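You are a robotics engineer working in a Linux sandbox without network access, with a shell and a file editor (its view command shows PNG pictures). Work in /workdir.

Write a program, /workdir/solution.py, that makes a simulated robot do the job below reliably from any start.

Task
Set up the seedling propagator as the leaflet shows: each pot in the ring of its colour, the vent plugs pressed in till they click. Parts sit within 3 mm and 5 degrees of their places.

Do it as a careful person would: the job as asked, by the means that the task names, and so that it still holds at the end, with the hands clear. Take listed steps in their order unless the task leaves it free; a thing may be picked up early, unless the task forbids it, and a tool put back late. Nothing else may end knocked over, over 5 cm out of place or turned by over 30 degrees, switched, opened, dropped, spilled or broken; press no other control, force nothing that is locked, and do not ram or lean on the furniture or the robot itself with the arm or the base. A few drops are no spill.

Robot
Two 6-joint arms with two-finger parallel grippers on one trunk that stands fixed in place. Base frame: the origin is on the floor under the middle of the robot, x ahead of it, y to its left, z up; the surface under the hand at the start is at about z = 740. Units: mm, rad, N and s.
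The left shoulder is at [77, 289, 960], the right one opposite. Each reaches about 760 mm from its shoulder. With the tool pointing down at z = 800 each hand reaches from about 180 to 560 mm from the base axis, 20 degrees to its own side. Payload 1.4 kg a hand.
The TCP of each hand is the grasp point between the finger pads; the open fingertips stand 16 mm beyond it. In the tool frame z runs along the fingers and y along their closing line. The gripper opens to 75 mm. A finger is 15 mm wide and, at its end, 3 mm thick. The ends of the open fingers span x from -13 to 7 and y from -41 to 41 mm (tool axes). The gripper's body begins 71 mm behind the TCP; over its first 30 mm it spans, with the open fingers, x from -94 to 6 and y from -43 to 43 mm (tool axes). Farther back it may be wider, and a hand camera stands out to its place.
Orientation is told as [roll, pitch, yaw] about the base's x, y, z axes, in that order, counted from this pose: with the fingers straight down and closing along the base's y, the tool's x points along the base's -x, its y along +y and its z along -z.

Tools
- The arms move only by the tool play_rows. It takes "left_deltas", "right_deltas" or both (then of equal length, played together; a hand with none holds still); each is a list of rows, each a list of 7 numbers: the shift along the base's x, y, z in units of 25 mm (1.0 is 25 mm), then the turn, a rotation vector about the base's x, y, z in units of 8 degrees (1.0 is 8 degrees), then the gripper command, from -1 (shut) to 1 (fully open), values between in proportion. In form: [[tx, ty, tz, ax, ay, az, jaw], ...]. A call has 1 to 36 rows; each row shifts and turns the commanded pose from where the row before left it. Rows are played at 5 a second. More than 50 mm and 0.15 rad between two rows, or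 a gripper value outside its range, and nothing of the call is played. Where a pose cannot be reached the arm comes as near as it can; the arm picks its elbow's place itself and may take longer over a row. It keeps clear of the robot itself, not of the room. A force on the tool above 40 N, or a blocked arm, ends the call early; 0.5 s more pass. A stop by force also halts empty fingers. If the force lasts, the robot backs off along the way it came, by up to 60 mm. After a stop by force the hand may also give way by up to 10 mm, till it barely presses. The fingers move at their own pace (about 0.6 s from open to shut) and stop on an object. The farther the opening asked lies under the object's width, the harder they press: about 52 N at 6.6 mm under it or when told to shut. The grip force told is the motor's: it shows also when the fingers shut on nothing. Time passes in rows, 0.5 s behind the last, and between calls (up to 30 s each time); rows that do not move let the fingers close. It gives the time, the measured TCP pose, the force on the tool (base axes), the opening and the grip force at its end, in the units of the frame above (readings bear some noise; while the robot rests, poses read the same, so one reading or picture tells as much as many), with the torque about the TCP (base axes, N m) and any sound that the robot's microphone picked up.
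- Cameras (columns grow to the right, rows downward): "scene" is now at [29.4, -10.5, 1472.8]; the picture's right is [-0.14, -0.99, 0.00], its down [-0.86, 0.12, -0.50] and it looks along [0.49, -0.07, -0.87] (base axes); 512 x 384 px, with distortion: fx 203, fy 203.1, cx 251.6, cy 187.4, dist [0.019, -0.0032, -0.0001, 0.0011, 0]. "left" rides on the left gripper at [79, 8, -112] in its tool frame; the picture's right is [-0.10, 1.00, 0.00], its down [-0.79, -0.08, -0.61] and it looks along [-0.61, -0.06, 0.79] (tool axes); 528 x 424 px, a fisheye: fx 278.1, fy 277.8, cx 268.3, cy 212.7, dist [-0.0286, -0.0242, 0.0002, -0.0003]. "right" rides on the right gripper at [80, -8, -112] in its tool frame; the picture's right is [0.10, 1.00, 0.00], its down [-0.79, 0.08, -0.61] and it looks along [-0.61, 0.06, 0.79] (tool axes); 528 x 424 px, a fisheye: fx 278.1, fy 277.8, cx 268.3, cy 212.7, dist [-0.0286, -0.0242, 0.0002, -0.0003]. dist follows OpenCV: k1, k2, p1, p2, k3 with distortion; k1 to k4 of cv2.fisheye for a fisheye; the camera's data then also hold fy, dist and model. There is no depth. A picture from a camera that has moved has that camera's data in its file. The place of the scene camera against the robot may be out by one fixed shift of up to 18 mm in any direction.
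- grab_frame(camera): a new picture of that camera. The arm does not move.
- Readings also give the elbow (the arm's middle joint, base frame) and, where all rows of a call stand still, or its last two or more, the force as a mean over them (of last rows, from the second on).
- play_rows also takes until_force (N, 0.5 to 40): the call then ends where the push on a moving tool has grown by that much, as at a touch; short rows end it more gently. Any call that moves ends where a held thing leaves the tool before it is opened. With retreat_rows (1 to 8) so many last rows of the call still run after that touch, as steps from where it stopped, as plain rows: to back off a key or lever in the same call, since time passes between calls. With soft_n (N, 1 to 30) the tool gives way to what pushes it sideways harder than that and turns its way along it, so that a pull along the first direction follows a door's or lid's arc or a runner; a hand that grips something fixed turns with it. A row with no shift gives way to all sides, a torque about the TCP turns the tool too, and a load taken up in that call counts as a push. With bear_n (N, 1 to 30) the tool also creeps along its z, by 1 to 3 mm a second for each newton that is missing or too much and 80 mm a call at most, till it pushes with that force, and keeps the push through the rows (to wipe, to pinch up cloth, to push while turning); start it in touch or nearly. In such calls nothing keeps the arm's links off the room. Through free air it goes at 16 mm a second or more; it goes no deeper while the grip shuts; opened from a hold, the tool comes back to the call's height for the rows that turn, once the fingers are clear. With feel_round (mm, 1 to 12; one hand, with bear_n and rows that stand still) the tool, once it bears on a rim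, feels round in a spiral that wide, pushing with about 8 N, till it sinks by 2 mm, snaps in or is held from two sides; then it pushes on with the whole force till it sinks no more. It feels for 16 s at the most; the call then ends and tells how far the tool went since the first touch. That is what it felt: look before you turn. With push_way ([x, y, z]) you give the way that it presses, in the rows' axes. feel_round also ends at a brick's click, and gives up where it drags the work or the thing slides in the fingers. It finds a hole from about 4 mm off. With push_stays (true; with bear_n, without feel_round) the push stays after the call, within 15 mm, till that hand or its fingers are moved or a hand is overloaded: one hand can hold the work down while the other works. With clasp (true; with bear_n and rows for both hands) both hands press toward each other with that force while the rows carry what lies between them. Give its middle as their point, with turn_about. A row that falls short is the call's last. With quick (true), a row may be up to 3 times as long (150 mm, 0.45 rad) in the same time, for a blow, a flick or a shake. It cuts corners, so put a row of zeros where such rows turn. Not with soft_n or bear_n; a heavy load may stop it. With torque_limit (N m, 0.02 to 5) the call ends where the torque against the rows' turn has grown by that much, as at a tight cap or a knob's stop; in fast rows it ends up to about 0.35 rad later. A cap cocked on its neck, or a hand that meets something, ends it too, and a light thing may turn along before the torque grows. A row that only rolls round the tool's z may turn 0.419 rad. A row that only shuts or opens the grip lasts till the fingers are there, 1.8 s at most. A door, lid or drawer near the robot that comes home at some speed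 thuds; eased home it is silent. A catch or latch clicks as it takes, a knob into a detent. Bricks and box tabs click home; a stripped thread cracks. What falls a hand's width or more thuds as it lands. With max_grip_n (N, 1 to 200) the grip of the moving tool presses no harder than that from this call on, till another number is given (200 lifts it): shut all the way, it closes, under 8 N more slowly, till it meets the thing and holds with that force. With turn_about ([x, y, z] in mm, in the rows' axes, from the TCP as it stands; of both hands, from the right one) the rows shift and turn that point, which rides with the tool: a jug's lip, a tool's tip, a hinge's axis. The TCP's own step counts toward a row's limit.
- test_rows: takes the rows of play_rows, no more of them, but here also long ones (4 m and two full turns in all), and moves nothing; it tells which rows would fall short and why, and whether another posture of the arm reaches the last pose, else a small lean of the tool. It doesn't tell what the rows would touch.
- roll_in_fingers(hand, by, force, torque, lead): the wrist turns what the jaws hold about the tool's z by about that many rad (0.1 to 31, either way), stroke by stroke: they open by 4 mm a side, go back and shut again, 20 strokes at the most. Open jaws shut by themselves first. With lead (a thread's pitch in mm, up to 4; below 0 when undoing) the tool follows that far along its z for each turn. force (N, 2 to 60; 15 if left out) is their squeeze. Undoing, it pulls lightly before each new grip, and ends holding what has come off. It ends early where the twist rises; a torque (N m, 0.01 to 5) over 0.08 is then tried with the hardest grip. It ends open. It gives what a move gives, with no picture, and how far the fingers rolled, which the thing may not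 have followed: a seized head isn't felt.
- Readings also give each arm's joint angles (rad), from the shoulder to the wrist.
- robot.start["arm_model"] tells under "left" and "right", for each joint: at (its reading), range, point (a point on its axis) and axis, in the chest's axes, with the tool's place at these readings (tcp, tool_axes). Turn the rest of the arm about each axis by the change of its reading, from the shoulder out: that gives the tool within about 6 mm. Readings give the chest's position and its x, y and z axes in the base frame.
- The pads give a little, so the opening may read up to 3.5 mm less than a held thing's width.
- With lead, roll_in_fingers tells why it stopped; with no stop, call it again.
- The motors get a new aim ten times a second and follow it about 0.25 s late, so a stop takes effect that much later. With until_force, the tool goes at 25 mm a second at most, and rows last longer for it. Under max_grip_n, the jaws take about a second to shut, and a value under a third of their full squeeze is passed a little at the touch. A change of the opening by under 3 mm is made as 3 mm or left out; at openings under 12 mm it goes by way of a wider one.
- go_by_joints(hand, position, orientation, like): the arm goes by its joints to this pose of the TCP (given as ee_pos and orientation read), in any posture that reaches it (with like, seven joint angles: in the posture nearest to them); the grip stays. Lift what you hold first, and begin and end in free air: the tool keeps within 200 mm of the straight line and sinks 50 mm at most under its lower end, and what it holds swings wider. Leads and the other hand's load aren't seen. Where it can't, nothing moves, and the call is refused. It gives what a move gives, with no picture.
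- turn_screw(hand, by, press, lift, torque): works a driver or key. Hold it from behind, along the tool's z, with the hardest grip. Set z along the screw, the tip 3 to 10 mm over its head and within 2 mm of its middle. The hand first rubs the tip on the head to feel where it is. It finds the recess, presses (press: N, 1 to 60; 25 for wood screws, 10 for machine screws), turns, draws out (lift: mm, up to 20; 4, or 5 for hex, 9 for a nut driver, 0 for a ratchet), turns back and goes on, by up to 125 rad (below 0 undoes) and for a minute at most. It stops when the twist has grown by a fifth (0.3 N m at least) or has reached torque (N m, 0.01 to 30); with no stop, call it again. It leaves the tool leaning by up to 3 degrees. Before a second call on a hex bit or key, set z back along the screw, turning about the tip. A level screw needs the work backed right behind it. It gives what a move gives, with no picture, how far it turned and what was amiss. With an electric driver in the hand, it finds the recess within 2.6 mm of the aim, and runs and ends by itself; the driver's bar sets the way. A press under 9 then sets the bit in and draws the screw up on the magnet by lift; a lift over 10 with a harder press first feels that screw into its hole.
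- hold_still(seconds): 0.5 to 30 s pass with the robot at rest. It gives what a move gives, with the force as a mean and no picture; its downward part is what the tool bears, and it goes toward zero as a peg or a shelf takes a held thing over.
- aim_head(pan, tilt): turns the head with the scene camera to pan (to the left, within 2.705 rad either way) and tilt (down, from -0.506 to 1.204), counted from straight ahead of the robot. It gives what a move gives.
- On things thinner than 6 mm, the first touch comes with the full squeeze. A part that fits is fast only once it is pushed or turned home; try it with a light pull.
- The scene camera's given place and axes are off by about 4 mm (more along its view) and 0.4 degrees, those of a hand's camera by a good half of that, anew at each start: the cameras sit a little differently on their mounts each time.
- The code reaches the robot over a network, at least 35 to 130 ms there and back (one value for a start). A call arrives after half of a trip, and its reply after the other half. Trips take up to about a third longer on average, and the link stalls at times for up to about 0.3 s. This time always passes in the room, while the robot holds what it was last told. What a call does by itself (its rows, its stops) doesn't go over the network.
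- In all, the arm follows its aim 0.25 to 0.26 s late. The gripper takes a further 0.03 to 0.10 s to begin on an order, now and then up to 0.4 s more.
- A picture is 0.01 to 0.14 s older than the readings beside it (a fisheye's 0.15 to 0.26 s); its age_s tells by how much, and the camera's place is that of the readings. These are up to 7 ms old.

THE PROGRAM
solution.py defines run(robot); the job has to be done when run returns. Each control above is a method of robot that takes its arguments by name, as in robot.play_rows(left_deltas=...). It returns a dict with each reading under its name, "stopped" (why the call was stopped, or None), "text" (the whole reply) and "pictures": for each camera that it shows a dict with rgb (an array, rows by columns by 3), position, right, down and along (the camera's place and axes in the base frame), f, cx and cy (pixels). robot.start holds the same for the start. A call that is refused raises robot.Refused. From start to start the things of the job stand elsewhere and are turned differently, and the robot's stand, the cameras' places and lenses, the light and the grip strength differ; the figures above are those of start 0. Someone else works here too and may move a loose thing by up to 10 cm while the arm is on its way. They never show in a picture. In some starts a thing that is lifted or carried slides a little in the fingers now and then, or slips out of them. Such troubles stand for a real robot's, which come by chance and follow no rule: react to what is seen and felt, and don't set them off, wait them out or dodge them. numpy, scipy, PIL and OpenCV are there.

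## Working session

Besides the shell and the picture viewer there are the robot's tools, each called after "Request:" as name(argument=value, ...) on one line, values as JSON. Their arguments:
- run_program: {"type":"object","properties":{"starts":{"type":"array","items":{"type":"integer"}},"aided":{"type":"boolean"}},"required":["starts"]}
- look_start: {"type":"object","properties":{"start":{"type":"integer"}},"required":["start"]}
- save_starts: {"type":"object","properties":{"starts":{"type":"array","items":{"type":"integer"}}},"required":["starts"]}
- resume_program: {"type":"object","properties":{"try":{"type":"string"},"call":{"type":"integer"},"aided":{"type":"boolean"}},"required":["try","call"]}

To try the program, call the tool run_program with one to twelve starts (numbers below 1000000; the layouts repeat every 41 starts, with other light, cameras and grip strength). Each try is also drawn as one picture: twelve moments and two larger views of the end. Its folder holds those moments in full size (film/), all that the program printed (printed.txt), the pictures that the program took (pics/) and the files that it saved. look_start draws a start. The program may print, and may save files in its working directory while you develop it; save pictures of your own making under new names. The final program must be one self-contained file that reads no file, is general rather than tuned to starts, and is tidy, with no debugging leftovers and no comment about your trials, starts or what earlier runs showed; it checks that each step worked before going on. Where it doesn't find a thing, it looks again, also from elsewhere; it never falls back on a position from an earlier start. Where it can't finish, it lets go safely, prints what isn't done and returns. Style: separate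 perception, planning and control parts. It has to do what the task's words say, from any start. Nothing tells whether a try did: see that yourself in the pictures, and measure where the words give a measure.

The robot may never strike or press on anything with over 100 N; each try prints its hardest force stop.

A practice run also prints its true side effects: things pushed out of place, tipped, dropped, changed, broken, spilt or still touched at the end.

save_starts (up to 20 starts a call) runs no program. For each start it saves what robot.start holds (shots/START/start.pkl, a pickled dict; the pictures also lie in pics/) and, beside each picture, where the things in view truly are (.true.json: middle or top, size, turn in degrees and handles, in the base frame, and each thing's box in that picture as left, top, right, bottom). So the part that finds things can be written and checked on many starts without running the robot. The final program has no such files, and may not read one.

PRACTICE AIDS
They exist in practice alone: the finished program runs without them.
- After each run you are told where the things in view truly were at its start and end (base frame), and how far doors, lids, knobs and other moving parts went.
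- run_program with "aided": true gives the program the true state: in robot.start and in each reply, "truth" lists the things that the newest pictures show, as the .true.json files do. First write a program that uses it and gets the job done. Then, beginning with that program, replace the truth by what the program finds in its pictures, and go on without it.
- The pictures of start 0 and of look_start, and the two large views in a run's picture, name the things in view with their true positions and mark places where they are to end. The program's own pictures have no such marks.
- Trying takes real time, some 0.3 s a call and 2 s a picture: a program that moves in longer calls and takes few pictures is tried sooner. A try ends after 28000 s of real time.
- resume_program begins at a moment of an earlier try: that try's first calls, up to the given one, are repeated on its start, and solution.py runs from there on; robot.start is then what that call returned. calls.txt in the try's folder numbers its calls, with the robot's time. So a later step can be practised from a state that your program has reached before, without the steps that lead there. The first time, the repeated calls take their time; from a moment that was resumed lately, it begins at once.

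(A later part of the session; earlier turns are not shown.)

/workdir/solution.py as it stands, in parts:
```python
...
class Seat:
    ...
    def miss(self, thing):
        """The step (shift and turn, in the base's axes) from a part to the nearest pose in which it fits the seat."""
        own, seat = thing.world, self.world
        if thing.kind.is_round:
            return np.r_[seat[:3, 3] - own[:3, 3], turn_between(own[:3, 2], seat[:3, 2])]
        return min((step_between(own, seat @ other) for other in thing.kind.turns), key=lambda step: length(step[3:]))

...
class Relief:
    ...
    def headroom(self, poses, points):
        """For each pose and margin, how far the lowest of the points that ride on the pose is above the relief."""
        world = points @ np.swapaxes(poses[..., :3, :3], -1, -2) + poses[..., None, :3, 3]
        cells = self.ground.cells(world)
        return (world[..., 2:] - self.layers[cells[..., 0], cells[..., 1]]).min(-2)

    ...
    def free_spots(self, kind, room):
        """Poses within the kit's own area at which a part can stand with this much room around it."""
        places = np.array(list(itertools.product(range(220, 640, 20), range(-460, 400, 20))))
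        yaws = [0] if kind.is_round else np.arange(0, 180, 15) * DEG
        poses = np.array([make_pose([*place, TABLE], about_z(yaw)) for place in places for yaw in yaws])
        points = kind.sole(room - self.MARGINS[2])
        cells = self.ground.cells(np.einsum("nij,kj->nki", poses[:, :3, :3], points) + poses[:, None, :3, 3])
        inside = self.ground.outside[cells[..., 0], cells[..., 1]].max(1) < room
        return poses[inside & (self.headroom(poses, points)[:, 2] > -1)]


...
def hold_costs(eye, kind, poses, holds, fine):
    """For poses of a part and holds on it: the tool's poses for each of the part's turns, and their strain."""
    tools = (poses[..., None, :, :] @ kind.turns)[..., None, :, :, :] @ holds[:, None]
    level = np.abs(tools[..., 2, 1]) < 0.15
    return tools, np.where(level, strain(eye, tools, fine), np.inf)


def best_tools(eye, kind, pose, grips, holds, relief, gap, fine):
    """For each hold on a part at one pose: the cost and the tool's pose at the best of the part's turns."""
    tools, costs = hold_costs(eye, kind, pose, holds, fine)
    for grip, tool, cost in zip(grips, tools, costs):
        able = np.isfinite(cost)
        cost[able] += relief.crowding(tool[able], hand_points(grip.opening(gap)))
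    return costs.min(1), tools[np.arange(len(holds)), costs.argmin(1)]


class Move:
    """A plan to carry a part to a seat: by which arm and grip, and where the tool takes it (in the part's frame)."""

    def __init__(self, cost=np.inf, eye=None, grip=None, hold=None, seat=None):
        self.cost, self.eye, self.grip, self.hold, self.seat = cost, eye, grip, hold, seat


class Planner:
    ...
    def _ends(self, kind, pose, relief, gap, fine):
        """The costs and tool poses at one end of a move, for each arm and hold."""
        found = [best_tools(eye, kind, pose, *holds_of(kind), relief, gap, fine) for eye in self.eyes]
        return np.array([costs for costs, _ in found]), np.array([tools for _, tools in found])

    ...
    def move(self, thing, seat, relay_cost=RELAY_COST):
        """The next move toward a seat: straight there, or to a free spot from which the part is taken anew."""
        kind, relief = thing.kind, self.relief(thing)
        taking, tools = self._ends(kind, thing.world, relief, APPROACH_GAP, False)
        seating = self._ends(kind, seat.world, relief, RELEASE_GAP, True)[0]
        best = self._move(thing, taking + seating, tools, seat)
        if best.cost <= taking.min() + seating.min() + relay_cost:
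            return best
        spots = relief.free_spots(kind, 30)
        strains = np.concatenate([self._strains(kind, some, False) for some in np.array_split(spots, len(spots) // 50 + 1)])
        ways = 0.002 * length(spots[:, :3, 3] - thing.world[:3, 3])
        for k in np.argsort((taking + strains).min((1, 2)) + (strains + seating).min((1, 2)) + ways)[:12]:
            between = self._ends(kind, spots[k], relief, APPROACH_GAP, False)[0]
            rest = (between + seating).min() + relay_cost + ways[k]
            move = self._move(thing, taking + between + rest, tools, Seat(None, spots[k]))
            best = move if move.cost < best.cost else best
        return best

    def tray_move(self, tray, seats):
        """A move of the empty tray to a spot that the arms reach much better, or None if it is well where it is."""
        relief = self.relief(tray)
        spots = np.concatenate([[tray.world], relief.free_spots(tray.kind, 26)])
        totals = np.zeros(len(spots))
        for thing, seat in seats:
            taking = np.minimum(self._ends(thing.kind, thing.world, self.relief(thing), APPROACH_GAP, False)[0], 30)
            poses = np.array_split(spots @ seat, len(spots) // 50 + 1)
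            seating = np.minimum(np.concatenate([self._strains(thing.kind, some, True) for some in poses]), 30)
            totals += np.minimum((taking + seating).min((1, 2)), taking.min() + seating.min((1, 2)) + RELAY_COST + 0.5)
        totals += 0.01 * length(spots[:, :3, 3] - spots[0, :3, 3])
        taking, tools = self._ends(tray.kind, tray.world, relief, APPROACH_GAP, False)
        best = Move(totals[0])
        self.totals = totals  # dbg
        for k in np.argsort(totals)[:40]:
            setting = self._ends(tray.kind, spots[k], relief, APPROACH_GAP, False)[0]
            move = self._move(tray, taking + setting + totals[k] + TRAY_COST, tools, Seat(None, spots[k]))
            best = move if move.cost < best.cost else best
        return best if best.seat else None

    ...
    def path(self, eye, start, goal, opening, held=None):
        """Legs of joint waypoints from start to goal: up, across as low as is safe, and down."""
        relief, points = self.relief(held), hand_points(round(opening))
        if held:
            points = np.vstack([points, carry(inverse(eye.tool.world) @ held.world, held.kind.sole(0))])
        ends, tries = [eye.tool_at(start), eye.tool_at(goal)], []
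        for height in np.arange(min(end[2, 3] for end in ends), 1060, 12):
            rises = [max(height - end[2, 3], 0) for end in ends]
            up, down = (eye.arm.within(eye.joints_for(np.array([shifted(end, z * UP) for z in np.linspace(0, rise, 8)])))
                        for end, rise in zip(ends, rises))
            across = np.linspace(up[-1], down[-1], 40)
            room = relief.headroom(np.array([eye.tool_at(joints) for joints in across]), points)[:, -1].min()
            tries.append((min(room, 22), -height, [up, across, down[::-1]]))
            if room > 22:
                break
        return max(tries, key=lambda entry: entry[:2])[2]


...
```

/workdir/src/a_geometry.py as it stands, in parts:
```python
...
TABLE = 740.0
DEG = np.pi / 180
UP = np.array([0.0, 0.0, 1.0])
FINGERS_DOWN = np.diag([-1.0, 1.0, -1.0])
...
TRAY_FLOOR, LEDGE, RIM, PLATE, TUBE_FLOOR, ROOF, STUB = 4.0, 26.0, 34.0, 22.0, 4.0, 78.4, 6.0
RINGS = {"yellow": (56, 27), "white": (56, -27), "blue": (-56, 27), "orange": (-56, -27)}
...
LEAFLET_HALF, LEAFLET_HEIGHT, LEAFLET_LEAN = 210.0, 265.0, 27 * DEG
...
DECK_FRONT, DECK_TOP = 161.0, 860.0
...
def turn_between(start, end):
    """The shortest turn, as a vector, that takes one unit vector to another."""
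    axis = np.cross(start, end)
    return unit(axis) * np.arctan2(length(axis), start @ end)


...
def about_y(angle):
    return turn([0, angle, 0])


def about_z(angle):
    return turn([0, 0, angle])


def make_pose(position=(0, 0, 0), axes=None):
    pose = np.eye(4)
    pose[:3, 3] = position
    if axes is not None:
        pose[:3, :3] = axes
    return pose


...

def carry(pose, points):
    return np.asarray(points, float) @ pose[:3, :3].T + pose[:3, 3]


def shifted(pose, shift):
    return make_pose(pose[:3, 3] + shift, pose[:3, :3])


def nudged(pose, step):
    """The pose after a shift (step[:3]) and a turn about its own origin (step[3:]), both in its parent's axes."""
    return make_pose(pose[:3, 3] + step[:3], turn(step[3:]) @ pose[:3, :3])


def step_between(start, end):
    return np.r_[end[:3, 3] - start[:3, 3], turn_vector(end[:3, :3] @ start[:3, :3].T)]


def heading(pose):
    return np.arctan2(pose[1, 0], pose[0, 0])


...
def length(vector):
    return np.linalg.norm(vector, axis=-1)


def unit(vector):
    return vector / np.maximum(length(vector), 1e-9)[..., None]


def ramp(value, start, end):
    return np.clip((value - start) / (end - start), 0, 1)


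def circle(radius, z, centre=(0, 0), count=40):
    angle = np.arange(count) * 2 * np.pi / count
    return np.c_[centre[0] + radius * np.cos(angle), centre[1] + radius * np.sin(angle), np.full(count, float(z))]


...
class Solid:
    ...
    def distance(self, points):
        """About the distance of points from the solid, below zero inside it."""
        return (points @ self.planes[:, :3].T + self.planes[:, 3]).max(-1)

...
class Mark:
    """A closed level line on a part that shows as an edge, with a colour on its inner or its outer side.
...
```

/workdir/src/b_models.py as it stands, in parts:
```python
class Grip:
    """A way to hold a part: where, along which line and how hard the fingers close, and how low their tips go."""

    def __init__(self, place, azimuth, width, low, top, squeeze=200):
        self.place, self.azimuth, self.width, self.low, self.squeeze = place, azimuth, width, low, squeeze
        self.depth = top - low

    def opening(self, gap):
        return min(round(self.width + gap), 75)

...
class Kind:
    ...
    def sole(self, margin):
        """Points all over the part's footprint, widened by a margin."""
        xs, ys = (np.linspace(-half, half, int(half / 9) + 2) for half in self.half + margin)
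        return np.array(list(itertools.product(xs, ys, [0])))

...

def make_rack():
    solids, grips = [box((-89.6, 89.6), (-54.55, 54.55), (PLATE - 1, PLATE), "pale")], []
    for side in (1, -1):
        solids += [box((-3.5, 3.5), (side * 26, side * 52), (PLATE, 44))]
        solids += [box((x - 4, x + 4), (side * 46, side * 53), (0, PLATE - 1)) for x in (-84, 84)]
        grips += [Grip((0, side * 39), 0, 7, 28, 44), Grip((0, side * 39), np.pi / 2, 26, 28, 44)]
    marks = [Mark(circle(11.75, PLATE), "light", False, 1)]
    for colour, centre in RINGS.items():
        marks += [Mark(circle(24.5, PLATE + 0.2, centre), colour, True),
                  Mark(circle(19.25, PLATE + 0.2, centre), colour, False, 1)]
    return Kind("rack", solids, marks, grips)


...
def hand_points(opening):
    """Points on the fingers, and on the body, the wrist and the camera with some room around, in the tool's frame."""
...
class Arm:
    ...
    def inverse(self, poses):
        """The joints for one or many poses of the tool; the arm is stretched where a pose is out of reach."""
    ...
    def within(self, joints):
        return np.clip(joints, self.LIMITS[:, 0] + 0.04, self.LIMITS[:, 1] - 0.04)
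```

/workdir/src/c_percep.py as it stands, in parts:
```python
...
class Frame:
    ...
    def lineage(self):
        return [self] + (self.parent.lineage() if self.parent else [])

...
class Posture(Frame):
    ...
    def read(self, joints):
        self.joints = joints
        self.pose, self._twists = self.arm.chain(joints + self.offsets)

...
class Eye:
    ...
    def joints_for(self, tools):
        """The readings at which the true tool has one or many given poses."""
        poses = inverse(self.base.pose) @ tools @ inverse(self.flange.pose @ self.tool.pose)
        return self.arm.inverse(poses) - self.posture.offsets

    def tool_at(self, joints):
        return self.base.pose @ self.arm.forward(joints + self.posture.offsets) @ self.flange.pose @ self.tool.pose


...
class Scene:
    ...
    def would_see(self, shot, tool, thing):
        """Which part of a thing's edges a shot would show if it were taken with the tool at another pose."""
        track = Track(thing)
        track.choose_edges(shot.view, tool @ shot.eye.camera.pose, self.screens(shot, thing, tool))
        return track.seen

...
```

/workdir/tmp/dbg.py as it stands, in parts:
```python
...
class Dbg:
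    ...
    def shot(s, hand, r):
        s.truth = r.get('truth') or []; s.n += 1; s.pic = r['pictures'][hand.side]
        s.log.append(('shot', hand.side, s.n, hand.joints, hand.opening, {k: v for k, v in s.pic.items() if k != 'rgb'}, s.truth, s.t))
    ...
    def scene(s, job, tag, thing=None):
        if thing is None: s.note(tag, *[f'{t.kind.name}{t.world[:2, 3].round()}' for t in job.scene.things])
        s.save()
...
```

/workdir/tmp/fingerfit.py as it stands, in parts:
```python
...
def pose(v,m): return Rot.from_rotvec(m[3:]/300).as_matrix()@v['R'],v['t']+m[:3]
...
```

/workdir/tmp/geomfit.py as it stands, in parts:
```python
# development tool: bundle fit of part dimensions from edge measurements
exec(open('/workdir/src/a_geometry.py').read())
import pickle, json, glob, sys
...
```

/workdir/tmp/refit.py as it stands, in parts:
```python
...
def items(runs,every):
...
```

```bash
cd /workdir && for d in runs/01[1-5]*; do echo $d $(wc -l < $d/dbg.txt) $(grep -c MOVE $d/dbg.txt); done; sed -n '/MOVE plug/,$p' runs/012_start24/dbg.txt | cut -c1-200 | head -70
```

```text
runs/011_start11 30 1
runs/011_start24 30 1
runs/011_start3 30 1
runs/012_start11 140 6
runs/012_start24 258 10
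runs/012_start3 173 7
runs/013_start24 0 0
runs/014_start11 0 0
runs/015_start24 0 0
 479.0 MOVE plug right w 28 tilt 10 cost 0.04 to [398. -80. 840.] cpu 88
 495.2   #106 m4 plug 94/1.00 e[-1.4  1.  -0.1]t0.0/0 dome 160/0.85 e[-1.5  1.   0.6]y0.5t0.3/0 BAD float:0.00
 497.6   #107 m1 plug 106/0.98 e[-1.3  1.  -0.1]t0.0/0 dome 99/0.61 e[-1.5  0.9  0.6]y0.5t0.3/0 BAD yellow pot:0.41
 504.8   #108 m5 plug 114/0.95 e[-1.   0.9 -0.1]t0.0/0 dome 69/0.79 e[-1.7  1.1  0.7]y0.4t0.2/0 BAD yellow pot:0.39
 511.3 grasp miss [ 1.2 -0.3 -1.1][-0.1  0.  -0.2]
 512.5 closed 26.5 28
 512.5   #109 m6 plug 94/0.94 e[-1.2  0.8  0.1]t0.1/0 dome 69/0.82 e[-1.6  1.   0.7]y0.5t0.2/0 BAD yellow pot:0.40
 514.7   #110 m1 plug 93/0.91 e[-1.3  0.5 -0.4]t0.5/0 dome 122/0.64 e[-1.7  0.9  0.8]y0.5t0.2/0
 520.9   #111 m1 plug 93/0.90 e[ 0.6  1.7 -0.2]t0.6/0 dome 418/0.86 e[-1.1  0.5  0.8]y0.6t0.2/0 BAD tray:0.19 yellow pot:0.36 blue pot:0.27 orange pot:0.07 white pot:0.41
 522.8   #112 m1 plug 93/0.88 e[ 1.1  1.1 -0.8]t0.5/0 dome 414/0.88 e[-1.1  0.4  0.9]y0.6t0.2/0 BAD tray:0.20 yellow pot:0.42 blue pot:0.21 orange pot:0.08 white pot:0.42
 529.6   #113 m5 plug 94/0.84 e[ 0.5  1.  -0.5]t0.1/0 dome 402/0.83 e[-1.3  0.5  0.9]y0.6t0.2/0 BAD tray:0.29 blue pot:0.36 orange pot:0.26 white pot:0.38
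 529.6 align [-1.2  1.3  0.2][ 0.1  0.2 -0. ]
 536.2   #114 m5 plug 94/0.88 e[ 0.6  0.9 -0.7]t0.4/0 dome 399/0.84 e[-1.2  0.5  0.9]y0.6t0.2/0 BAD tray:0.27 blue pot:0.35 orange pot:0.25 white pot:0.39
 536.2 align [0.9 1.5 1.4][ 0.2 -0.2 -0. ]
 540.3   #115 m3 plug 94/0.88 e[-0.2  1.4  0.3]t0.4/0 dome 401/0.83 e[-1.3  0.4  0.9]y0.6t0.2/0 BAD tray:0.24 orange pot:0.24 white pot:0.38
 540.3 align [-0.4 -0.1  0.4][ 0.2 -0.2 -0. ]
 542.0 entered [-1.7 -1.2 -0.1][-0.   0.1  0. ] [0.8 0.4 0.7]
 543.2   #116 m2 plug 94/0.90 e[-0.7 -0.1  1. ]t0.6/0 dome 379/0.83 e[-1.3  0.4  1. ]y0.6t0.2/0 BAD tray:0.29 blue pot:0.41 orange pot:0.11
 543.2 deeper [0.1 0.4 5.3][ 0.3 -0.4 -0. ] [-0.2  0.3  0.1]
 545.1 press 4 [ 0.7 -0.2  0.6][ 0.3 -0.5 -0. ] [ 0.5 -0.1  7.1] 26.5 False
 546.4 press 8 [1.  0.  1.3][ 0.3 -0.7 -0. ] [-0.3  0.1  8.3] 26.5 False
 547.5 TEXT ["right joints allow a turn about the tool's z of: [2.094, -2.094]", 'heard: snap'] {'stopped': None, 'time': 547.5, 'heard': 'snap'}
 547.5 press 12 [ 1.3 -0.3  2.9][ 0.3 -0.8 -0. ] [-0.3  0.  11.5] 26.5 False
 548.8 press 16 [ 1.5 -0.5  3.5][ 0.4 -0.8 -0. ] [ 0.6  0.  15.8] 26.5 False
 550.0 press 20 [ 1.7 -0.4  4. ][ 0.4 -1.  -0. ] [ 0.9  0.9 20.5] 26.5 False
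 551.2 press 24 [3.5 0.6 5.9][ 0.6 -1.3 -0. ] [ 1.3 -0.1 23.1] 26.5 False
 552.6 press 28 [4.5 0.7 7.2][ 0.7 -1.5 -0. ] [ 0.5 -0.4 27.3] 26.5 False
 553.8 press 32 [ 5.3  1.5 10.9][ 1.  -2.1 -0. ] [ 1.2  0.6 29.8] 26.5 False
 555.2   #117 m9 plug 94/0.90 e[-0.1  0.7 -0.2]t0.6/0 dome 391/0.81 e[-0.4  0.4  1. ]y0.6t0.2/0 BAD blue pot:0.31 orange pot:0.12 white pot:0.40
 558.8   #118 m2 plug 102/1.00 e[-0.1  0.9 -0.6]t0.4/0 dome 381/0.85 e[-0.4  0.4  1. ]y0.7t0.2/0 BAD tray:0.21 blue pot:0.25 orange pot:0.08 white pot:0.36
 558.8 released [-0.7 -0.6  2. ][ 0.1 -0.2 -0. ]
 558.8 MOVE plug left w 28 tilt 10 cost 0.0 to [295. -42. 840.] cpu 94
 570.5   #119 m4 plug 97/1.00 e[-1.7  0.6 -0.1]t0.0/0 dome 78/0.72 e[-0.6  1.1  0.7]y0.7t0.0/0
 572.8   #120 m1 plug 108/1.00 e[-1.7  0.6 -0.1]t0.0/0 dome 65/0.75 e[-0.6  1.5  0.6]y0.8t0.0/0
 574.9   #121 m1 plug 117/1.00 e[-1.7  0.8 -0.1]t0.0/0 dome 57/0.79 e[-0.5  1.8  0.5]y0.8t0.1/0
 576.4 grasp miss [ 0.2 -0.   0. ][0.2 0.1 0.3]
 578.2 closed 26.2 28
 578.2   #122 m2 plug 96/1.00 e[-2.   1.2  0.4]t0.1/0 dome 60/0.68 e[-0.5  2.   0.5]y0.7t0.1/0
 580.1   #123 m1 plug 96/0.99 e[-2.   1.2  0.2]t0.5/0 dome 69/0.77 e[-0.5  2.2  0.5]y0.7t0.1/0
 585.0   #124 m1 plug 96/0.99 e[-0.3  0.2 -0.6]t0.5/1 dome 252/0.90 e[-0.6  1.2  0.4]y0.6t0.1/0 BAD rack:0.19 orange pot:0.35
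 586.9   #125 m1 plug 96/0.98 e[-0.1  0.1 -0.8]t0.7/1 dome 242/0.89 e[-0.6  1.2  0.3]y0.6t0.1/0 BAD rack:0.17 orange pot:0.36
 588.7   #126 m1 plug 96/0.98 e[-0.8 -0.6 -1.4]t0.6/0 dome 273/0.86 e[-0.8  1.4  0.3]y0.6t0.1/0 BAD rack:0.17 yellow pot:0.00 orange pot:0.37
 588.7 align [-0.6  0.1 -0.5][-0.5 -0.1 -0. ]
 590.6 entered [-0.6 -0.1  4.9][-0.1 -0.  -0. ] [ 0.5 -0.2  0.2]
 591.8   #127 m2 plug 97/0.98 e[-0.8  0.3 -1.1]t0.2/0 dome 242/0.83 e[-0.8  0.4  0.2]y0.6t0.1/0 BAD rack:0.19 yellow pot:0.39 orange pot:0.38
 591.8 deeper [0.4 0.2 6.7][-0.2 -0.  -0. ] [ 0.2 -0.5  3.5]
 593.5 press 4 [0.4 0.1 1.5][-0.1  0.  -0. ] [ 0.2 -0.5  7.8] 26.2 False
 594.7 press 8 [ 0.4 -0.3  2.4][-0.1 -0.1 -0. ] [ 0.5 -0.5  9.3] 26.2 False
 595.9 TEXT ["left joints allow a turn about the tool's z of: [2.094, -2.094]", 'heard: snap'] {'stopped': None, 'time': 595.9, 'heard': 'snap'}
 595.9 press 12 [1.3 0.1 3.5][-0.  -0.1 -0. ] [ 2.1 -0.6 14.4] 26.2 False
 597.1 press 16 [ 0.9 -0.6  4.5][-0.2 -0.2 -0. ] [-0.8  1.8 16. ] 26.2 False
 598.4 press 20 [ 2.  -0.3  4.8][-0.2 -0.3 -0. ] [ 0.   0.2 18.6] 26.2 False
 599.6 press 24 [ 2.1 -0.4  5.6][-0.3 -0.4 -0. ] [ 1.4  0.  22.7] 26.2 False
 600.8 press 28 [ 3.4 -1.9  7.5][-0.6 -0.6 -0. ] [ 0.5  0.2 27.6] 26.2 False
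 602.0 press 32 [ 3.9 -3.4 11.7][-1.1 -1.1 -0. ] [ 0.   0.6 30.1] 26.2 False
 603.4   #128 m9 plug 96/0.98 e[-0.6 -0.2 -1.5]t0.3/0 dome 222/0.82 e[-0.9  0.4  0.2]y0.5t0.2/0 BAD rack:0.18 yellow pot:0.39 orange pot:0.39
 607.1   #129 m2 plug 108/1.00 e[-0.3 -0.1 -1.9]t0.2/0 dome 275/0.80 e[-0.8  0.9  0.1]y0.5t0.2/0 BAD rack:0.16 orange pot:0.41
 607.1 released [-0.1  1.2  2.4][-0.1 -0.1 -0. ]
 614.9 END cpu 99 pics 129
```

```bash
cd /workdir && ls runs/014_start11 runs/012_start11; head -c 1500 runs/014_start11/printed.txt; echo; head -5 runs/012_start11/calls.txt | cut -c1-300; grep -h -o -i ".\{60\}short.\{120\}" runs/*/calls.txt runs/*/printed.txt runs/*/dbg.txt | sort | uniq | head -8; grep -h STOPPED runs/*/dbg.txt | head; cat tmp/exp3.py
```

```text
runs/012_start11:
calls.txt
dbg.txt
film
film.png
log.pkl
pics
printed.txt
solution.py

runs/014_start11:
calls.txt
dbg.txt
film
film.png
pics
printed.txt
probe.pkl
solution.py

1 4.0 s play_rows
2 7.8 s play_rows
3 9.0 s aim_head
4 9.1 s grab_frame
5 13.4 s play_rows

def run(robot):
    job = Job(robot); out = []; rng = np.random.default_rng(2)
    for hand in job.hands: hand.go_high(*PARK)
    for hand, pose in ((job.hands[0], (380, 30, 900, 10, -30)), (job.hands[1], (520, 60, 900, 25, 10))):
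        hand.go_high(*pose); base = hand.arm.forward(hand.command); A = hand.arm
        side = np.array([1, 0, 0, 0, 1, 1]) * 0.0
        def at(z, lat): return A.inverse(shifted(base, np.r_[lat, z]))
        wig = np.array([0.012, 0, 0, 0, 0.022, 0.022]); dith = np.array([0.012, 0.04, 0.02, 0.022, 0.022, 0.022])
        modes = {
         'slow': lambda l: [at(10, l), at(22, l), at(22, l)] + [at(z, l) for z in np.arange(20, -0.1, -2)],
         'mid': lambda l: [at(10, l), at(22, l), at(22, l)] + [at(z, l) for z in np.arange(20, -0.1, -5)],
         'fast': lambda l: [at(10, l), at(22, l), at(22, l)] + [at(z, l) for z in (11, 0)],
         'midwig': lambda l: [at(10, l) - wig / 2, at(22, l) - wig, at(22, l) - wig] + [at(z, l) - wig * z / 22 for z in np.arange(20, -0.1, -5)],
         'dither': lambda l: [at(0, l) + dith * a * s for a in np.linspace(1, 0.15, 7) for s in (1, -1)] + [at(0, l)],
         'dither2': lambda l: [at(0, l) + dith * a * s for a in np.linspace(0.9, 0.2, 7) for s in (1, 1, -1, -1)] + [at(0, l)],
         'direct': lambda l: [at(0, l)]}
        for name, f in modes.items():
            for k in range(14):
                lat = rng.normal(0, 1.5, 2); hand.play(f(lat)); j1 = hand.joints; c1 = hand.command
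                hand.play([], rests=1); j2 = hand.joints
                out.append((hand.side, name, c1, j1, j2))
        hand.go_high(*PARK)
    pickle.dump(out, open('rep.pkl', 'wb'))
```

```bash
cd /workdir && for s in 3 11 24; do sed -n '/MOVE rack/,/MOVE tube/p' runs/012_start$s/dbg.txt | cut -c1-150 | sed -n '9,24p'; echo; done; sed -n '/MOVE dome/,/MOVE plug/p' runs/012_start24/dbg.txt | cut -c1-150 | sed -n '9,24p'
```

```text
  96.2   #16 m1 rack 604/1.00 e[ 0.3  0.6 -1. ]y0.2t2.8/3 tray 20/0.80 e[2.6 1.5 0.8]y0.0t0.0/0
  99.1   #17 m2 rack 604/0.99 e[ 1.9  1.4 -1.7]y0.5t0.2/0 tray 22/0.86 e[1.8 1.2 0.8]y0.0t0.0/0
 104.2   #18 m4 rack 604/1.00 e[ 2.3  0.4 -1.4]y0.0t0.1/0 tray 23/0.91 e[1.5 1.2 0.8]y0.0t0.0/0
 104.2 align [0.3 0.8 1.1][ 0. -0. -0.]
 110.5   #19 m5 rack 604/1.00 e[ 1.5  0.4 -1. ]y0.1t0.0/0 tray 24/0.88 e[1.5 1.2 0.8]y0.0t0.0/0
 110.5 align [0.  0.8 0.7][ 0.   0.1 -0. ]
 112.0   #20 m1 rack 604/1.00 e[ 1.7  0.8 -1.4]y0.0t0.1/0 tray 24/0.88 e[1.4 1.2 0.8]y-0.0t0.0/0
 112.0 align [-0.3  0.4  0.1][-0.   0.2 -0. ]
 113.6 entered [-0.4 -0.1  0.7][-0.2  0.3 -0.1] [ 0.8  1.2 -0.8]
 114.8   #21 m2 rack 604/1.00 e[ 1.3  1.2 -1.8]y-0.1t0.1/0 tray 191/0.60 e[1.4 1.1 0.8]y-0.1t0.0/0
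 114.8 deeper [ 1.1  0.9 10. ][ 0.  -0.1 -0. ] [-1.5 -1.7 -0.2]
 116.5 down [ 0.   0.4 -0.5][0.  0.  0.1] [-0.3  0.2 -0.5]
 116.5   #22 m1 rack 604/1.00 e[ 1.   0.7 -1. ]y-0.2t0.0/0 tray 260/0.73 e[1.4 1.2 0.8]y-0.1t0.0/0
 119.8   #23 m2 rack 504/1.00 e[ 1.9  1.2 -1.4]y-0.1t0.2/0 tray 316/0.74 e[1.4 1.2 0.8]y-0.1t0.0/0
 119.8 released [0.5 1.1 1.2][ 0.3 -0.1  0. ]
 119.8 MOVE tube left w 22 tilt 10 cost 0.22 to [370.  18. 743.] cpu 51

  97.5   #16 m1 rack 616/0.99 e[0.6 0.3 0.8]y0.3t0.4/0 tray 16/0.82 e[1.5 1.6 0.3]y0.0t0.0/0
  99.3   #17 m1 rack 616/1.00 e[1.2 0.6 0.3]y0.3t0.5/0 tray 13/0.87 e[1.7 1.6 0.3]y0.1t0.0/0
 105.5   #18 m5 rack 616/1.00 e[0.4 0.3 0.7]y0.1t0.6/0 tray 11/1.00 e[2.  1.7 0.3]y0.2t0.0/0
 105.5 align [2.8 1.5 1.4][ 0.4 -0.3  0.1]
 108.3   #19 m2 rack 615/0.98 e[0.8 0.2 1. ]y0.5t0.3/0 tray 9/0.80 e[2.  1.7 0.3]y0.2t0.0/0
 108.3 align [ 0.2 -0.4 -0.9][ 0.2 -0.  -0.2]
 109.9 entered [-1.5 -1.5  0.2][-0.4  0.6  0.1] [ 0.1 -0.5  0.3]
 111.0   #20 m2 rack 615/1.00 e[ 1.7  1.  -2. ]y0.1t0.5/0 tray 55/0.58 e[1.9 0.9 0.3]y-0.2t0.1/0
 111.0 deeper [-0.9 -3.2  8.7][-0.3  0.4 -0.4] [-0.4 -0.1  0. ]
 112.8 down [-0.3 -2.4 -4.6][-0.3  0.2 -0.2] [ 0.1  0.4 -0.7]
 113.9 down [-0.5 -2.1 -2.8][-0.2  0.1 -0.2] [0.4 0.5 0.5]
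 115.1 down [-0.5 -2.4 -2.5][-0.3  0.  -0.2] [-0.7 -0.4  0.2]
 116.2 down [-0.5 -2.6 -2.2][-0.5  0.1 -0.2] [ 0.7 -0.2  2.1]
 117.4 down [-0.5 -3.  -1.9][-0.6  0.1 -0.2] [0.2 0.6 2.1]
 118.6 down [-0.7 -2.9 -1.7][-0.7  0.1 -0.2] [0.  0.  2.1]
 119.8 down [-0.6 -3.1 -1.7][-0.7  0.1 -0.2] [ 0.  -0.1  1.8]

  92.6   #16 m1 rack 420/0.94 e[-0.7 -1.3 -1. ]y0.2t1.0/1 tray 105/0.98 e[0.3 0.3 0.5]y0.4t0.1/0
  95.7   #17 m2 rack 419/0.94 e[-1.1 -1.5 -0.7]y0.3t0.8/1 tray 101/0.95 e[-0.1  0.4  0.5]y0.4t0.1/0
  97.4   #18 m1 rack 419/0.93 e[-0.5 -1.4 -1.2]y0.3t0.0/0 tray 104/0.94 e[-0.3  0.5  0.6]y0.4t0.1/0
  97.4 align [-0.8 -0.1 -0.4][-0.1  0.   0.1]
 100.2   #19 m2 rack 419/0.93 e[-1.3 -0.9 -1.3]y0.4t0.4/1 tray 102/0.96 e[-0.6  0.6  0.6]y0.4t0.1/0
 100.2 align [-0.1 -0.5 -0.2][ 0.3 -0.2 -0. ]
 101.8 entered [0.8 0.2 2.8][-0.3  0.3  0. ] [0.9 0.4 0. ]
 103.0   #20 m2 rack 418/0.83 e[-1.9 -0.6 -1.3]y0.3t0.3/0 tray 171/0.76 e[-0.8  0.7  0.7]y0.3t0.1/0
 103.0 deeper [ 1.  -0.6  8.3][0.  0.2 0. ] [-1.3 -0.7  0.2]
 105.0 down [ 0.7 -0.7 -3.9][-0.1  0.   0. ] [ 0.2 -0.4  0. ]
 106.2 down [-0.9 -1.6 -3.2][-0.3  0.4  0.1] [-1.  -0.2  3.4]
 107.4 down [-0.6 -2.1 -3.1][-0.3  0.4 -0. ] [-0.5 -1.5  2.7]
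 108.6 down [-0.6 -2.1 -3.1][-0.3  0.4 -0. ] [-0.3  0.   2.8]
 109.8 down [-0.8 -1.9 -3.1][-0.3  0.4  0.1] [-1.7 -0.9  3.3]
 111.0 down [-1.  -1.7 -3.1][-0.3  0.4  0.1] [-0.9 -0.3  2.7]
 112.2 down [-1.  -1.8 -3. ][-0.3  0.4  0.1] [-1.4 -1.2  3.3]

 449.1   #99 m1 dome 404/0.91 e[-1.7  0.2  1.5]y-0.1t0.3/1 tray 312/0.36 e[-1.1  0.1  1.4]y0.7t0.1/0 BAD rack:0.27 orange pot:0.20
 452.4   #100 m2 dome 405/0.91 e[-1.6 -0.   1.2]y-0.2t0.1/1 tray 305/0.29 e[-1.1  0.2  1.4]y0.7t0.1/0 BAD rack:0.28 orange pot:0.24
 459.1   #101 m5 dome 405/0.91 e[-1.8 -0.   0.8]y0.7t0.5/0 tray 306/0.25 e[-1.   0.4  1.4]y0.7t0.1/0 BAD rack:0.27 orange pot:0.25
 459.1 align [-0.4  1.8 -0.4][0.3 0.1 0. ]
 462.1   #102 m2 dome 405/0.91 e[-1.4  0.6  1.5]y0.7t0.2/1 tray 330/0.27 e[-0.9  0.4  1.4]y0.8t0.1/0 BAD rack:0.29 orange pot:0.25
 462.1 align [ 0.5  0.  -0.2][ 0.1 -0.   0.1]
 463.9 entered [0.  1.3 0.7][0.3 0.1 0. ] [ 1.2 -1.7 -0.9]
 465.1   #103 m2 dome 405/0.92 e[-1.6  0.7  0.9]y0.6t0.4/0 tray 295/0.38 e[-1.   0.5  1.4]y0.8t0.1/0 BAD rack:0.27 orange pot:0.26
 465.1 deeper [-0.5  1.2  4.9][0.3 0.  0.1] [-0.1 -0.4 -1.3]
 467.0 down [ 0.1  1.6 -1.4][0.1 0.  0.1] [ 0.9 -0.5  3.9]
 468.2 down [-0.3  1.2 -1.4][0.1 0.  0.1] [-1.2  1.7  1.5]
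 469.4 down [-0.2  1.4 -1.5][0.1 0.  0.1] [0.5 0.  1.5]
 470.7 down [-0.4  1.2 -1.5][ 0.1  0.  -0. ] [-0.7 -0.3  2.1]
 471.9 down [-0.1  1.6 -1.5][ 0.2 -0.   0.1] [-0.9  0.6  2.2]
 473.1 down [-0.1  1.4 -1.2][ 0.2 -0.  -0. ] [-1.4  1.3  0.2]
 474.3 down [-0.3  1.2 -1.2][ 0.2 -0.  -0. ] [-0.1  0.4  2. ]
```

```bash
cd /workdir && python - <<'EOF'
import re
p='src/b_models.py'; s=open(p).read()
s=s.replace('''    def __init__(self, place, azimuth, width, low, top, squeeze=200):
        self.place, self.azimuth, self.width, self.low, self.squeeze = place, azimuth, width, low, squeeze
        self.depth = top - low
''','''    def __init__(self, place, azimuth, width, low, top, squeeze=200, cost=0.0):
        self.place, self.azimuth, self.width, self.low, self.top = place, azimuth, width, low, top
        self.squeeze, self.cost, self.depth = squeeze, cost, top - low
''')
s=s.replace('''    for colour, centre in RINGS.items():
        marks += [Mark(circle(24.5, PLATE + 0.2, centre), colour, True),
                  Mark(circle(19.25, PLATE + 0.2, centre), colour, False, 1)]
''','''    for colour, (x, y) in RINGS.items():
        marks += [Mark(circle(24.5, PLATE + 0.2, (x, y)), colour, True),
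                  Mark(circle(19.25, PLATE + 0.2, (x, y)), colour, False, 1)]
        grips += [Grip((np.sign(x) * 81, y), 0, 16, 12, PLATE, cost=6),
                  Grip((x, np.sign(y) * 49), np.pi / 2, 10, 12, PLATE, cost=6)]
''')
s=s.replace('''def make_rack():
''','''def make_rack():
    """The rack is held by a tab or, where those are out of reach, by the edge of its plate beside a hole."""
''')
open(p,'w').write(s)
EOF
cat > src/d_plan.py <<'EOF'


# ======================================================================================================================
# Planning
# ======================================================================================================================

HOVER, GUIDE_ROOM = 45.0, 33.0
# With the tool above this height the fingertips clear the tallest loose part.
SAFE_HEIGHT = TABLE + 126
APPROACH_GAP, RELEASE_GAP = 18, 10
TILTS = np.arange(-50, 61, 5) * DEG
RELAY_COST, TRAY_COST = 3.0, 4.0


class Seat:
    """Where a part goes: on which other part (None for the table), how exactly, and through which gates.

    A gate is a height above the seat at which the part enters an opening, with how well it must be lined up there.
    """

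    def __init__(self, parent, pose, tolerance=np.inf, gates=()):
        self.parent, self.pose, self.tolerance, self.gates = parent, pose, tolerance, gates
        self.hover = GUIDE_ROOM + (gates[0][0] if gates else 0)

    @property
    def world(self):
        return self.parent.world @ self.pose if self.parent else self.pose

    def miss(self, thing):
        """The step (shift and turn, in the base's axes) from a part to the nearest pose in which it fits the seat."""
        own, seat = thing.world, self.world
        if thing.kind.is_round:
            return np.r_[seat[:3, 3] - own[:3, 3], turn_between(own[:3, 2], seat[:3, 2])]
        return min((step_between(own, seat @ other) for other in thing.kind.turns), key=lambda step: length(step[3:]))

    def fault(self, thing):
        """How far the farthest corner of a part is from its place."""
        corners = thing.kind.hull.vertices * ([0.7, 0.7, 0.6] if thing.kind.is_round else 1)
        return length(carry(nudged(thing.world, self.miss(thing)), corners) - carry(thing.world, corners)).max()

    def settled(self, thing):
        """The pose of a part that stands squarely on this seat, at the spot where it is seen."""
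        local = inverse(self.world) @ thing.world
        return self.world @ make_pose([*local[:2, 3], 0], about_z(heading(local)))


class Ground:
    """What stands around the kit: the robot's deck, the leaflets, and maybe low things beside the kit's own area."""
    CELL, CORNER, SHAPE = 2.0, np.array([-100, -900]), (560, 850)

    def __init__(self, things, leaflets):
        kit = np.zeros(self.SHAPE, np.uint8)
        self.draw(kit, np.vstack([carry(thing.world, thing.kind.hull.vertices) for thing in things]), 1)
        self.outside = ndimage.distance_transform_edt(1 - kit) * self.CELL
        self.unknown = np.float32(TABLE + 22 * (self.outside > 45))
        places = np.moveaxis(np.indices(self.SHAPE), 0, -1) * self.CELL + self.CORNER
        self.fixed = np.float32(DECK_TOP + 10) * (places[..., 0] < DECK_FRONT + 4)
        for leaflet in leaflets:
            behind, aside = np.moveaxis((places - leaflet[:2, 3]) @ leaflet[:2, :2], -1, 0)
            sheet = TABLE + np.minimum((behind + 18) / np.tan(LEAFLET_LEAN), LEAFLET_HEIGHT)
            self.fixed = np.maximum(self.fixed, np.float32(sheet * (np.abs(aside) < LEAFLET_HALF + 10)))

    @classmethod
    def cells(cls, points):
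        return np.clip(np.rint((points[..., :2] - cls.CORNER) / cls.CELL), 0, np.array(cls.SHAPE) - 1).astype(np.int32)

    @classmethod
    def draw(cls, grid, points, value):
        cv2.fillConvexPoly(grid, cv2.convexHull(cls.cells(points)[:, ::-1].copy()), value)


class Relief:
    """The heights of all that stands on the table but the part to be moved, widened by several margins."""
    MARGINS, COSTS = (2, 5, 10, 18), (np.inf, 2.5, 0.6, 0.2)

    def __init__(self, ground, things, moved):
        self.ground, heights = ground, ground.unknown.copy()
        if moved:
            ground.draw(heights, carry(moved.world, moved.kind.sole(45)), TABLE)
        pieces = [carry(thing.world, solid.vertices) for thing in things if moved not in thing.lineage()
                  for solid in thing.kind.bulk]
        for piece in sorted(pieces, key=lambda piece: piece[:, 2].max()):
            ground.draw(heights, piece, piece[:, 2].max())
        disks = (length(np.moveaxis(np.mgrid[-9:10, -9:10], 0, -1)) * ground.CELL <= margin for margin in self.MARGINS)
        self.layers = np.stack([cv2.dilate(np.maximum(heights, ground.fixed), np.uint8(disk)) for disk in disks], -1)

    def headroom(self, poses, points):
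        """For each pose and margin, how far the lowest of the points that ride on the pose is above the relief."""
        world = points @ np.swapaxes(poses[..., :3, :3], -1, -2) + poses[..., None, :3, 3]
        cells = self.ground.cells(world)
        return (world[..., 2:] - self.layers[cells[..., 0], cells[..., 1]]).min(-2)

    def crowding(self, poses, points):
        return np.where(self.headroom(poses, points) < 1.0, self.COSTS, 0).sum(-1)

    def free_spots(self, kind, room):
        """Poses within the kit's own area at which a part can stand with this much room around it."""
        places = np.array(list(itertools.product(range(240, 640, 20), range(-460, 400, 20))))
        yaws = [0] if kind.is_round else np.arange(0, 180, 15) * DEG
        poses = np.array([make_pose([*place, TABLE], about_z(yaw)) for place in places for yaw in yaws])
        points = kind.sole(room - self.MARGINS[2])
        cells = self.ground.cells(np.einsum("nij,kj->nki", poses[:, :3, :3], points) + poses[:, None, :3, 3])
        inside = self.ground.outside[cells[..., 0], cells[..., 1]].max(1) < room
        return poses[inside & (self.headroom(poses, points)[:, 2] > -1)]


class Holds:
    """Ways to hold a part: the grips, and for each the tool's pose in the part's frame."""

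    def __init__(self, kind, pairs):
        self.kind, self.grips, self.tools = kind, [grip for grip, _ in pairs], np.array([tool for _, tool in pairs])
        self.costs = np.array([grip.cost for grip in self.grips])


@functools.lru_cache(maxsize=None)
def holds_of(kind):
    """All grips of a part at all tilts at which the hand is clear of the pieces that it does not pinch."""
    pairs = []
    for grip, tilt in itertools.product(kind.grips, TILTS):
        points = carry(grip.tool(tilt), hand_points(grip.opening(APPROACH_GAP)))
        pinched = np.r_[grip.place, grip.top - 0.5]
        if all(solid.distance(points[points[:, 2] > (grip.top + 6 if solid.distance(pinched) < 0 else 0)]).min() > 2
               for solid in kind.bulk):
            pairs.append((grip, grip.tool(tilt)))
    return Holds(kind, pairs)


class Reach:
    """Tells what poses of the tool cost one arm."""

    def __init__(self, eye):
        self.eye, self.shunned = eye, []

    def strain(self, tools, fine):
        """Little where the arm is at ease, the camera looks down at the work and nothing has gone wrong before."""
        eye = self.eye
        joints, raised = eye.joints_for(tools), eye.joints_for(make_pose(HOVER * UP) @ tools)
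        margin = np.minimum(eye.arm.margin(joints), eye.arm.margin(raised) + 0.03)
        camera = tools[..., :3, :3] @ eye.camera.pose[:3, 3]
        slant, ahead = np.arccos(unit(camera)[..., 2]) / DEG, tools[..., 0, 3] + camera[..., 0] - DECK_FRONT
        cost = 2.5 * ramp(margin, 0.4, 0.05) ** 2 + 0.15 * (joints[..., 4] - np.pi / 2) ** 2 + 0.04 * joints[..., 5] ** 2
        cost += (1.0 if fine else 0.3) * ((slant - 45) / 21) ** 2 * (1 + ramp(slant, 60, 85)) + 3 * ramp(ahead, 25, -10)
        for other in self.shunned:
            apart = (tools - other)[..., :3, :] / [0.5, 0.5, 0.5, 90]
            cost += 2 * np.exp(-(apart ** 2).sum((-2, -1)))
        return np.where((margin > 0.05) & (ahead > -10), cost, np.inf)

    def strains(self, holds, poses, fine):
        """For poses of a part and holds on it: the tool's poses for each of the part's turns, and their strain."""
        tools = (poses[..., None, :, :] @ holds.kind.turns)[..., None, :, :, :] @ holds.tools[:, None]
        level = np.abs(tools[..., 2, 1]) < 0.25
        return tools, np.where(level, self.strain(tools, fine) + holds.costs[:, None], np.inf)

    def least_strains(self, holds, poses, fine):
        """The strain for each of many poses of a part and each hold, at the best of the part's turns."""
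        return np.concatenate([self.strains(holds, some, fine)[1].min(-1)
                               for some in np.array_split(poses, len(poses) // 30 + 1)])

    def best_tools(self, holds, pose, relief, gap, fine):
        """For each hold on a part at one pose: the cost and the tool's pose at the best of the part's turns."""
        tools, costs = self.strains(holds, pose, fine)
        for grip, tool, cost in zip(holds.grips, tools, costs):
            able = np.isfinite(cost)
            cost[able] += relief.crowding(tool[able], hand_points(grip.opening(gap)))
        return costs.min(1), tools[np.arange(len(costs)), costs.argmin(1)]


class Move:
    """A plan to carry a part to a seat: by which arm and grip, and where the tool takes it (in the part's frame)."""

    def __init__(self, cost, thing, eye, grip, hold, seat):
        self.cost, self.thing, self.eye, self.grip, self.hold, self.seat = cost, thing, eye, grip, hold, seat


class Planner:
    """Chooses arms, grips, free spots, viewpoints and paths for the scene as it is known now."""

    def __init__(self, scene, eyes, leaflets):
        self.scene, self.eyes, self.ground = scene, eyes, Ground(scene.things, leaflets)
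        self.reaches = {eye: Reach(eye) for eye in eyes}

    def relief(self, moved=None):
        return Relief(self.ground, self.scene.things, moved)

    def shun(self, eye, tool):
        self.reaches[eye].shunned.append(tool)

    # Moves

    def _ends(self, kind, pose, relief, gap=APPROACH_GAP, fine=False):
        """The costs and tool poses at one end of a move, for each arm and hold."""
        found = [reach.best_tools(holds_of(kind), pose, relief, gap, fine) for reach in self.reaches.values()]
        return np.array([costs for costs, _ in found]), np.array([tools for _, tools in found])

    def _strains(self, kind, poses, fine):
        return np.stack([reach.least_strains(holds_of(kind), poses, fine) for reach in self.reaches.values()], 1)

    def _move(self, thing, costs, tools, seat):
        arm, k = np.unravel_index(np.argmin(costs), costs.shape)
        grip, hold = holds_of(thing.kind).grips[k], inverse(thing.world) @ tools[arm, k]
        return Move(costs[arm, k], thing, self.eyes[arm], grip, hold, seat)

    def move(self, thing, seat):
        """The next move toward a seat: straight there, or to a free spot from which the part is taken anew."""
        kind, relief = thing.kind, self.relief(thing)
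        taking, tools = self._ends(kind, thing.world, relief)
        seating = self._ends(kind, seat.world, relief, RELEASE_GAP, True)[0]
        best = self._move(thing, taking + seating, tools, seat)
        for room in (30, 16):
            if best.cost <= taking.min() + seating.min() + RELAY_COST or room < 30 and np.isfinite(best.cost):
                break
            spots = relief.free_spots(kind, room)
            strains, ways = self._strains(kind, spots, False), 0.002 * length(spots[:, :3, 3] - thing.world[:3, 3])
            for k in np.argsort((taking + strains).min((1, 2)) + (strains + seating).min((1, 2)) + ways)[:16]:
                between = self._ends(kind, spots[k], relief)[0]
                rest = (between + seating).min() + RELAY_COST + ways[k]
                move = self._move(thing, taking + between + rest, tools, Seat(None, spots[k]))
                best = move if move.cost < best.cost else best
        return best

    def tray_move(self, tray, places):
        """A move of the empty tray to a spot that the arms reach much better, or None if it is well where it is."""
        relief = self.relief(tray)
        spots = np.concatenate([[tray.world], relief.free_spots(tray.kind, 26)])
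        totals = 0.01 * length(spots[:, :3, 3] - spots[0, :3, 3])
        for thing, place in places.items():
            taking = np.minimum(self._ends(thing.kind, thing.world, self.relief(thing))[0], 30)
            seating = np.minimum(self._strains(thing.kind, spots @ place, True), 30)
            totals += np.minimum((taking + seating).min((1, 2)), taking.min() + seating.min((1, 2)) + RELAY_COST + 0.5)
        self.totals = totals  # dbg
        taking, tools = self._ends(tray.kind, tray.world, relief)
        moves = [self._move(tray, taking + self._ends(tray.kind, spots[k], relief)[0] + totals[k] + TRAY_COST, tools,
                            Seat(None, spots[k])) for k in np.argsort(totals)[:40]]
        best = min(moves, key=lambda move: move.cost)
        return best if best.cost < totals[0] else None

    @staticmethod
    def _hold_now(move):
        return Holds(move.thing.kind, [(move.grip, inverse(move.thing.world) @ move.eye.tool.world)])

    def seating(self, move, seat):
        """The cost and the tool's pose for putting a part on a seat as it is held now."""
        costs, tools = self.reaches[move.eye].best_tools(self._hold_now(move), seat.world, self.relief(move.thing),
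                                                         RELEASE_GAP, True)
        return costs[0], tools[0]

    def aside(self, move):
        """A free spot nearby at which a part can be set down as it is held now, or None."""
        relief = self.relief(move.thing)
        for room in (30, 16):
            spots = relief.free_spots(move.thing.kind, room)
            costs = 0.01 * length(spots[:, :3, 3] - move.thing.world[:3, 3])
            costs += self.reaches[move.eye].least_strains(self._hold_now(move), spots, False)[:, 0]
            for seat in (Seat(None, spots[k]) for k in np.argsort(costs)[:20]):
                if np.isfinite(self.seating(move, seat)[0]):
                    return seat
        return None

    # Viewpoints

    @staticmethod
    def _riding_points(eye, opening, held):
        load = [carry(inverse(eye.tool.world) @ held.world, held.kind.sole(0))] if held else []
        return np.vstack([hand_points(round(opening)), *load])

    def _view_costs(self, shot, thing, tools, held=None):
        costs = self.reaches[shot.eye].strain(tools, False)
        costs += self.relief(held).crowding(make_pose(-15 * UP) @ tools, self._riding_points(shot.eye, shot.opening, held))
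        for k in np.flatnonzero(np.isfinite(costs)):
            costs[k] += 6 * (1 - self.scene.would_see(shot, tools[k], thing))
        return costs

    def outlooks(self, thing, shots, count=3):
        """Arms and poses from which an empty hand sees a thing well, each from another side; shots give the cameras."""
        place, tools = thing.middle, []
        above = max(SAFE_HEIGHT + 15 - place[2], thing.kind.height / 2 + 70)
        for yaw, tilt, back in itertools.product(range(-90, 91, 30), (-15, 5, 25, 45), (0, 40)):
            axes = about_z(yaw * DEG) @ about_y(-tilt * DEG) @ FINGERS_DOWN
            way = axes[:, 2] / axes[2, 2] * above + back * unit(axes[:, 0] * [1, 1, 0])
            tools.append(make_pose(place + way, axes))
        tools, found = np.array(tools), []
        costs = np.array([self._view_costs(shot, thing, tools) for shot in shots])
        cameras = carry(tools, shots[0].eye.camera.pose[:3, 3])
        while len(found) < count and np.isfinite(costs.min()):
            arm, k = np.unravel_index(np.argmin(costs), costs.shape)
            found.append((shots[arm].eye, tools[k]))
            costs += 6 * ramp(length(cameras - cameras[k]), 200, 40)
        return found

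    def beside(self, shot, held, tool, thing):
        """A pose near a given one from which the camera sees a thing past the large part that the hand holds."""
        tools = np.array([shifted(tool, way) for reach in (90, 150) for way in circle(reach, 0, count=8)] + [tool])
        costs = self._view_costs(shot, thing, tools, held) + 0.006 * length(tools[:, :3, 3] - tool[:3, 3])
        return tools[np.argmin(costs)] if np.isfinite(costs.min()) else tool

    # Paths

    def path(self, eye, start, goal, opening, held=None):
        """Legs of joint waypoints from start to goal: up, across as low as is safe, and down."""
        relief, points = self.relief(held), self._riding_points(eye, opening, held)
        ends, tries = [eye.tool_at(start), eye.tool_at(goal)], []
        for height in np.arange(min(ends[0][2, 3], ends[1][2, 3], 1050), 1060, 12):
            rises = [max(height - end[2, 3], 0) for end in ends]
            up, down = (eye.arm.within(eye.joints_for(np.array([shifted(end, z * UP) for z in np.linspace(0, rise, 8)])))
                        for end, rise in zip(ends, rises))
            across = np.linspace(up[-1], down[-1], 40)
            room = relief.headroom(np.array([eye.tool_at(joints) for joints in across]), points)[:, -1].min()
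            tries.append((min(room, 22), -height, [up, across, down[::-1]]))
            if room > 22:
                break
        return max(tries, key=lambda entry: entry[:2])[2]
EOF
python - <<'EOF'
p='/workdir/src/a_geometry.py'; s=open(p).read()
s=s.replace('''def carry(pose, points):
    return np.asarray(points, float) @ pose[:3, :3].T + pose[:3, 3]
''','''def carry(pose, points):
    """Points, given in a pose's frame, in its parent's frame. One point may be given with many poses."""
    return np.asarray(points, float) @ np.swapaxes(pose[..., :3, :3], -1, -2) + pose[..., :3, 3]
''')
open(p,'w').write(s)
EOF
```

```text
(no output)
```

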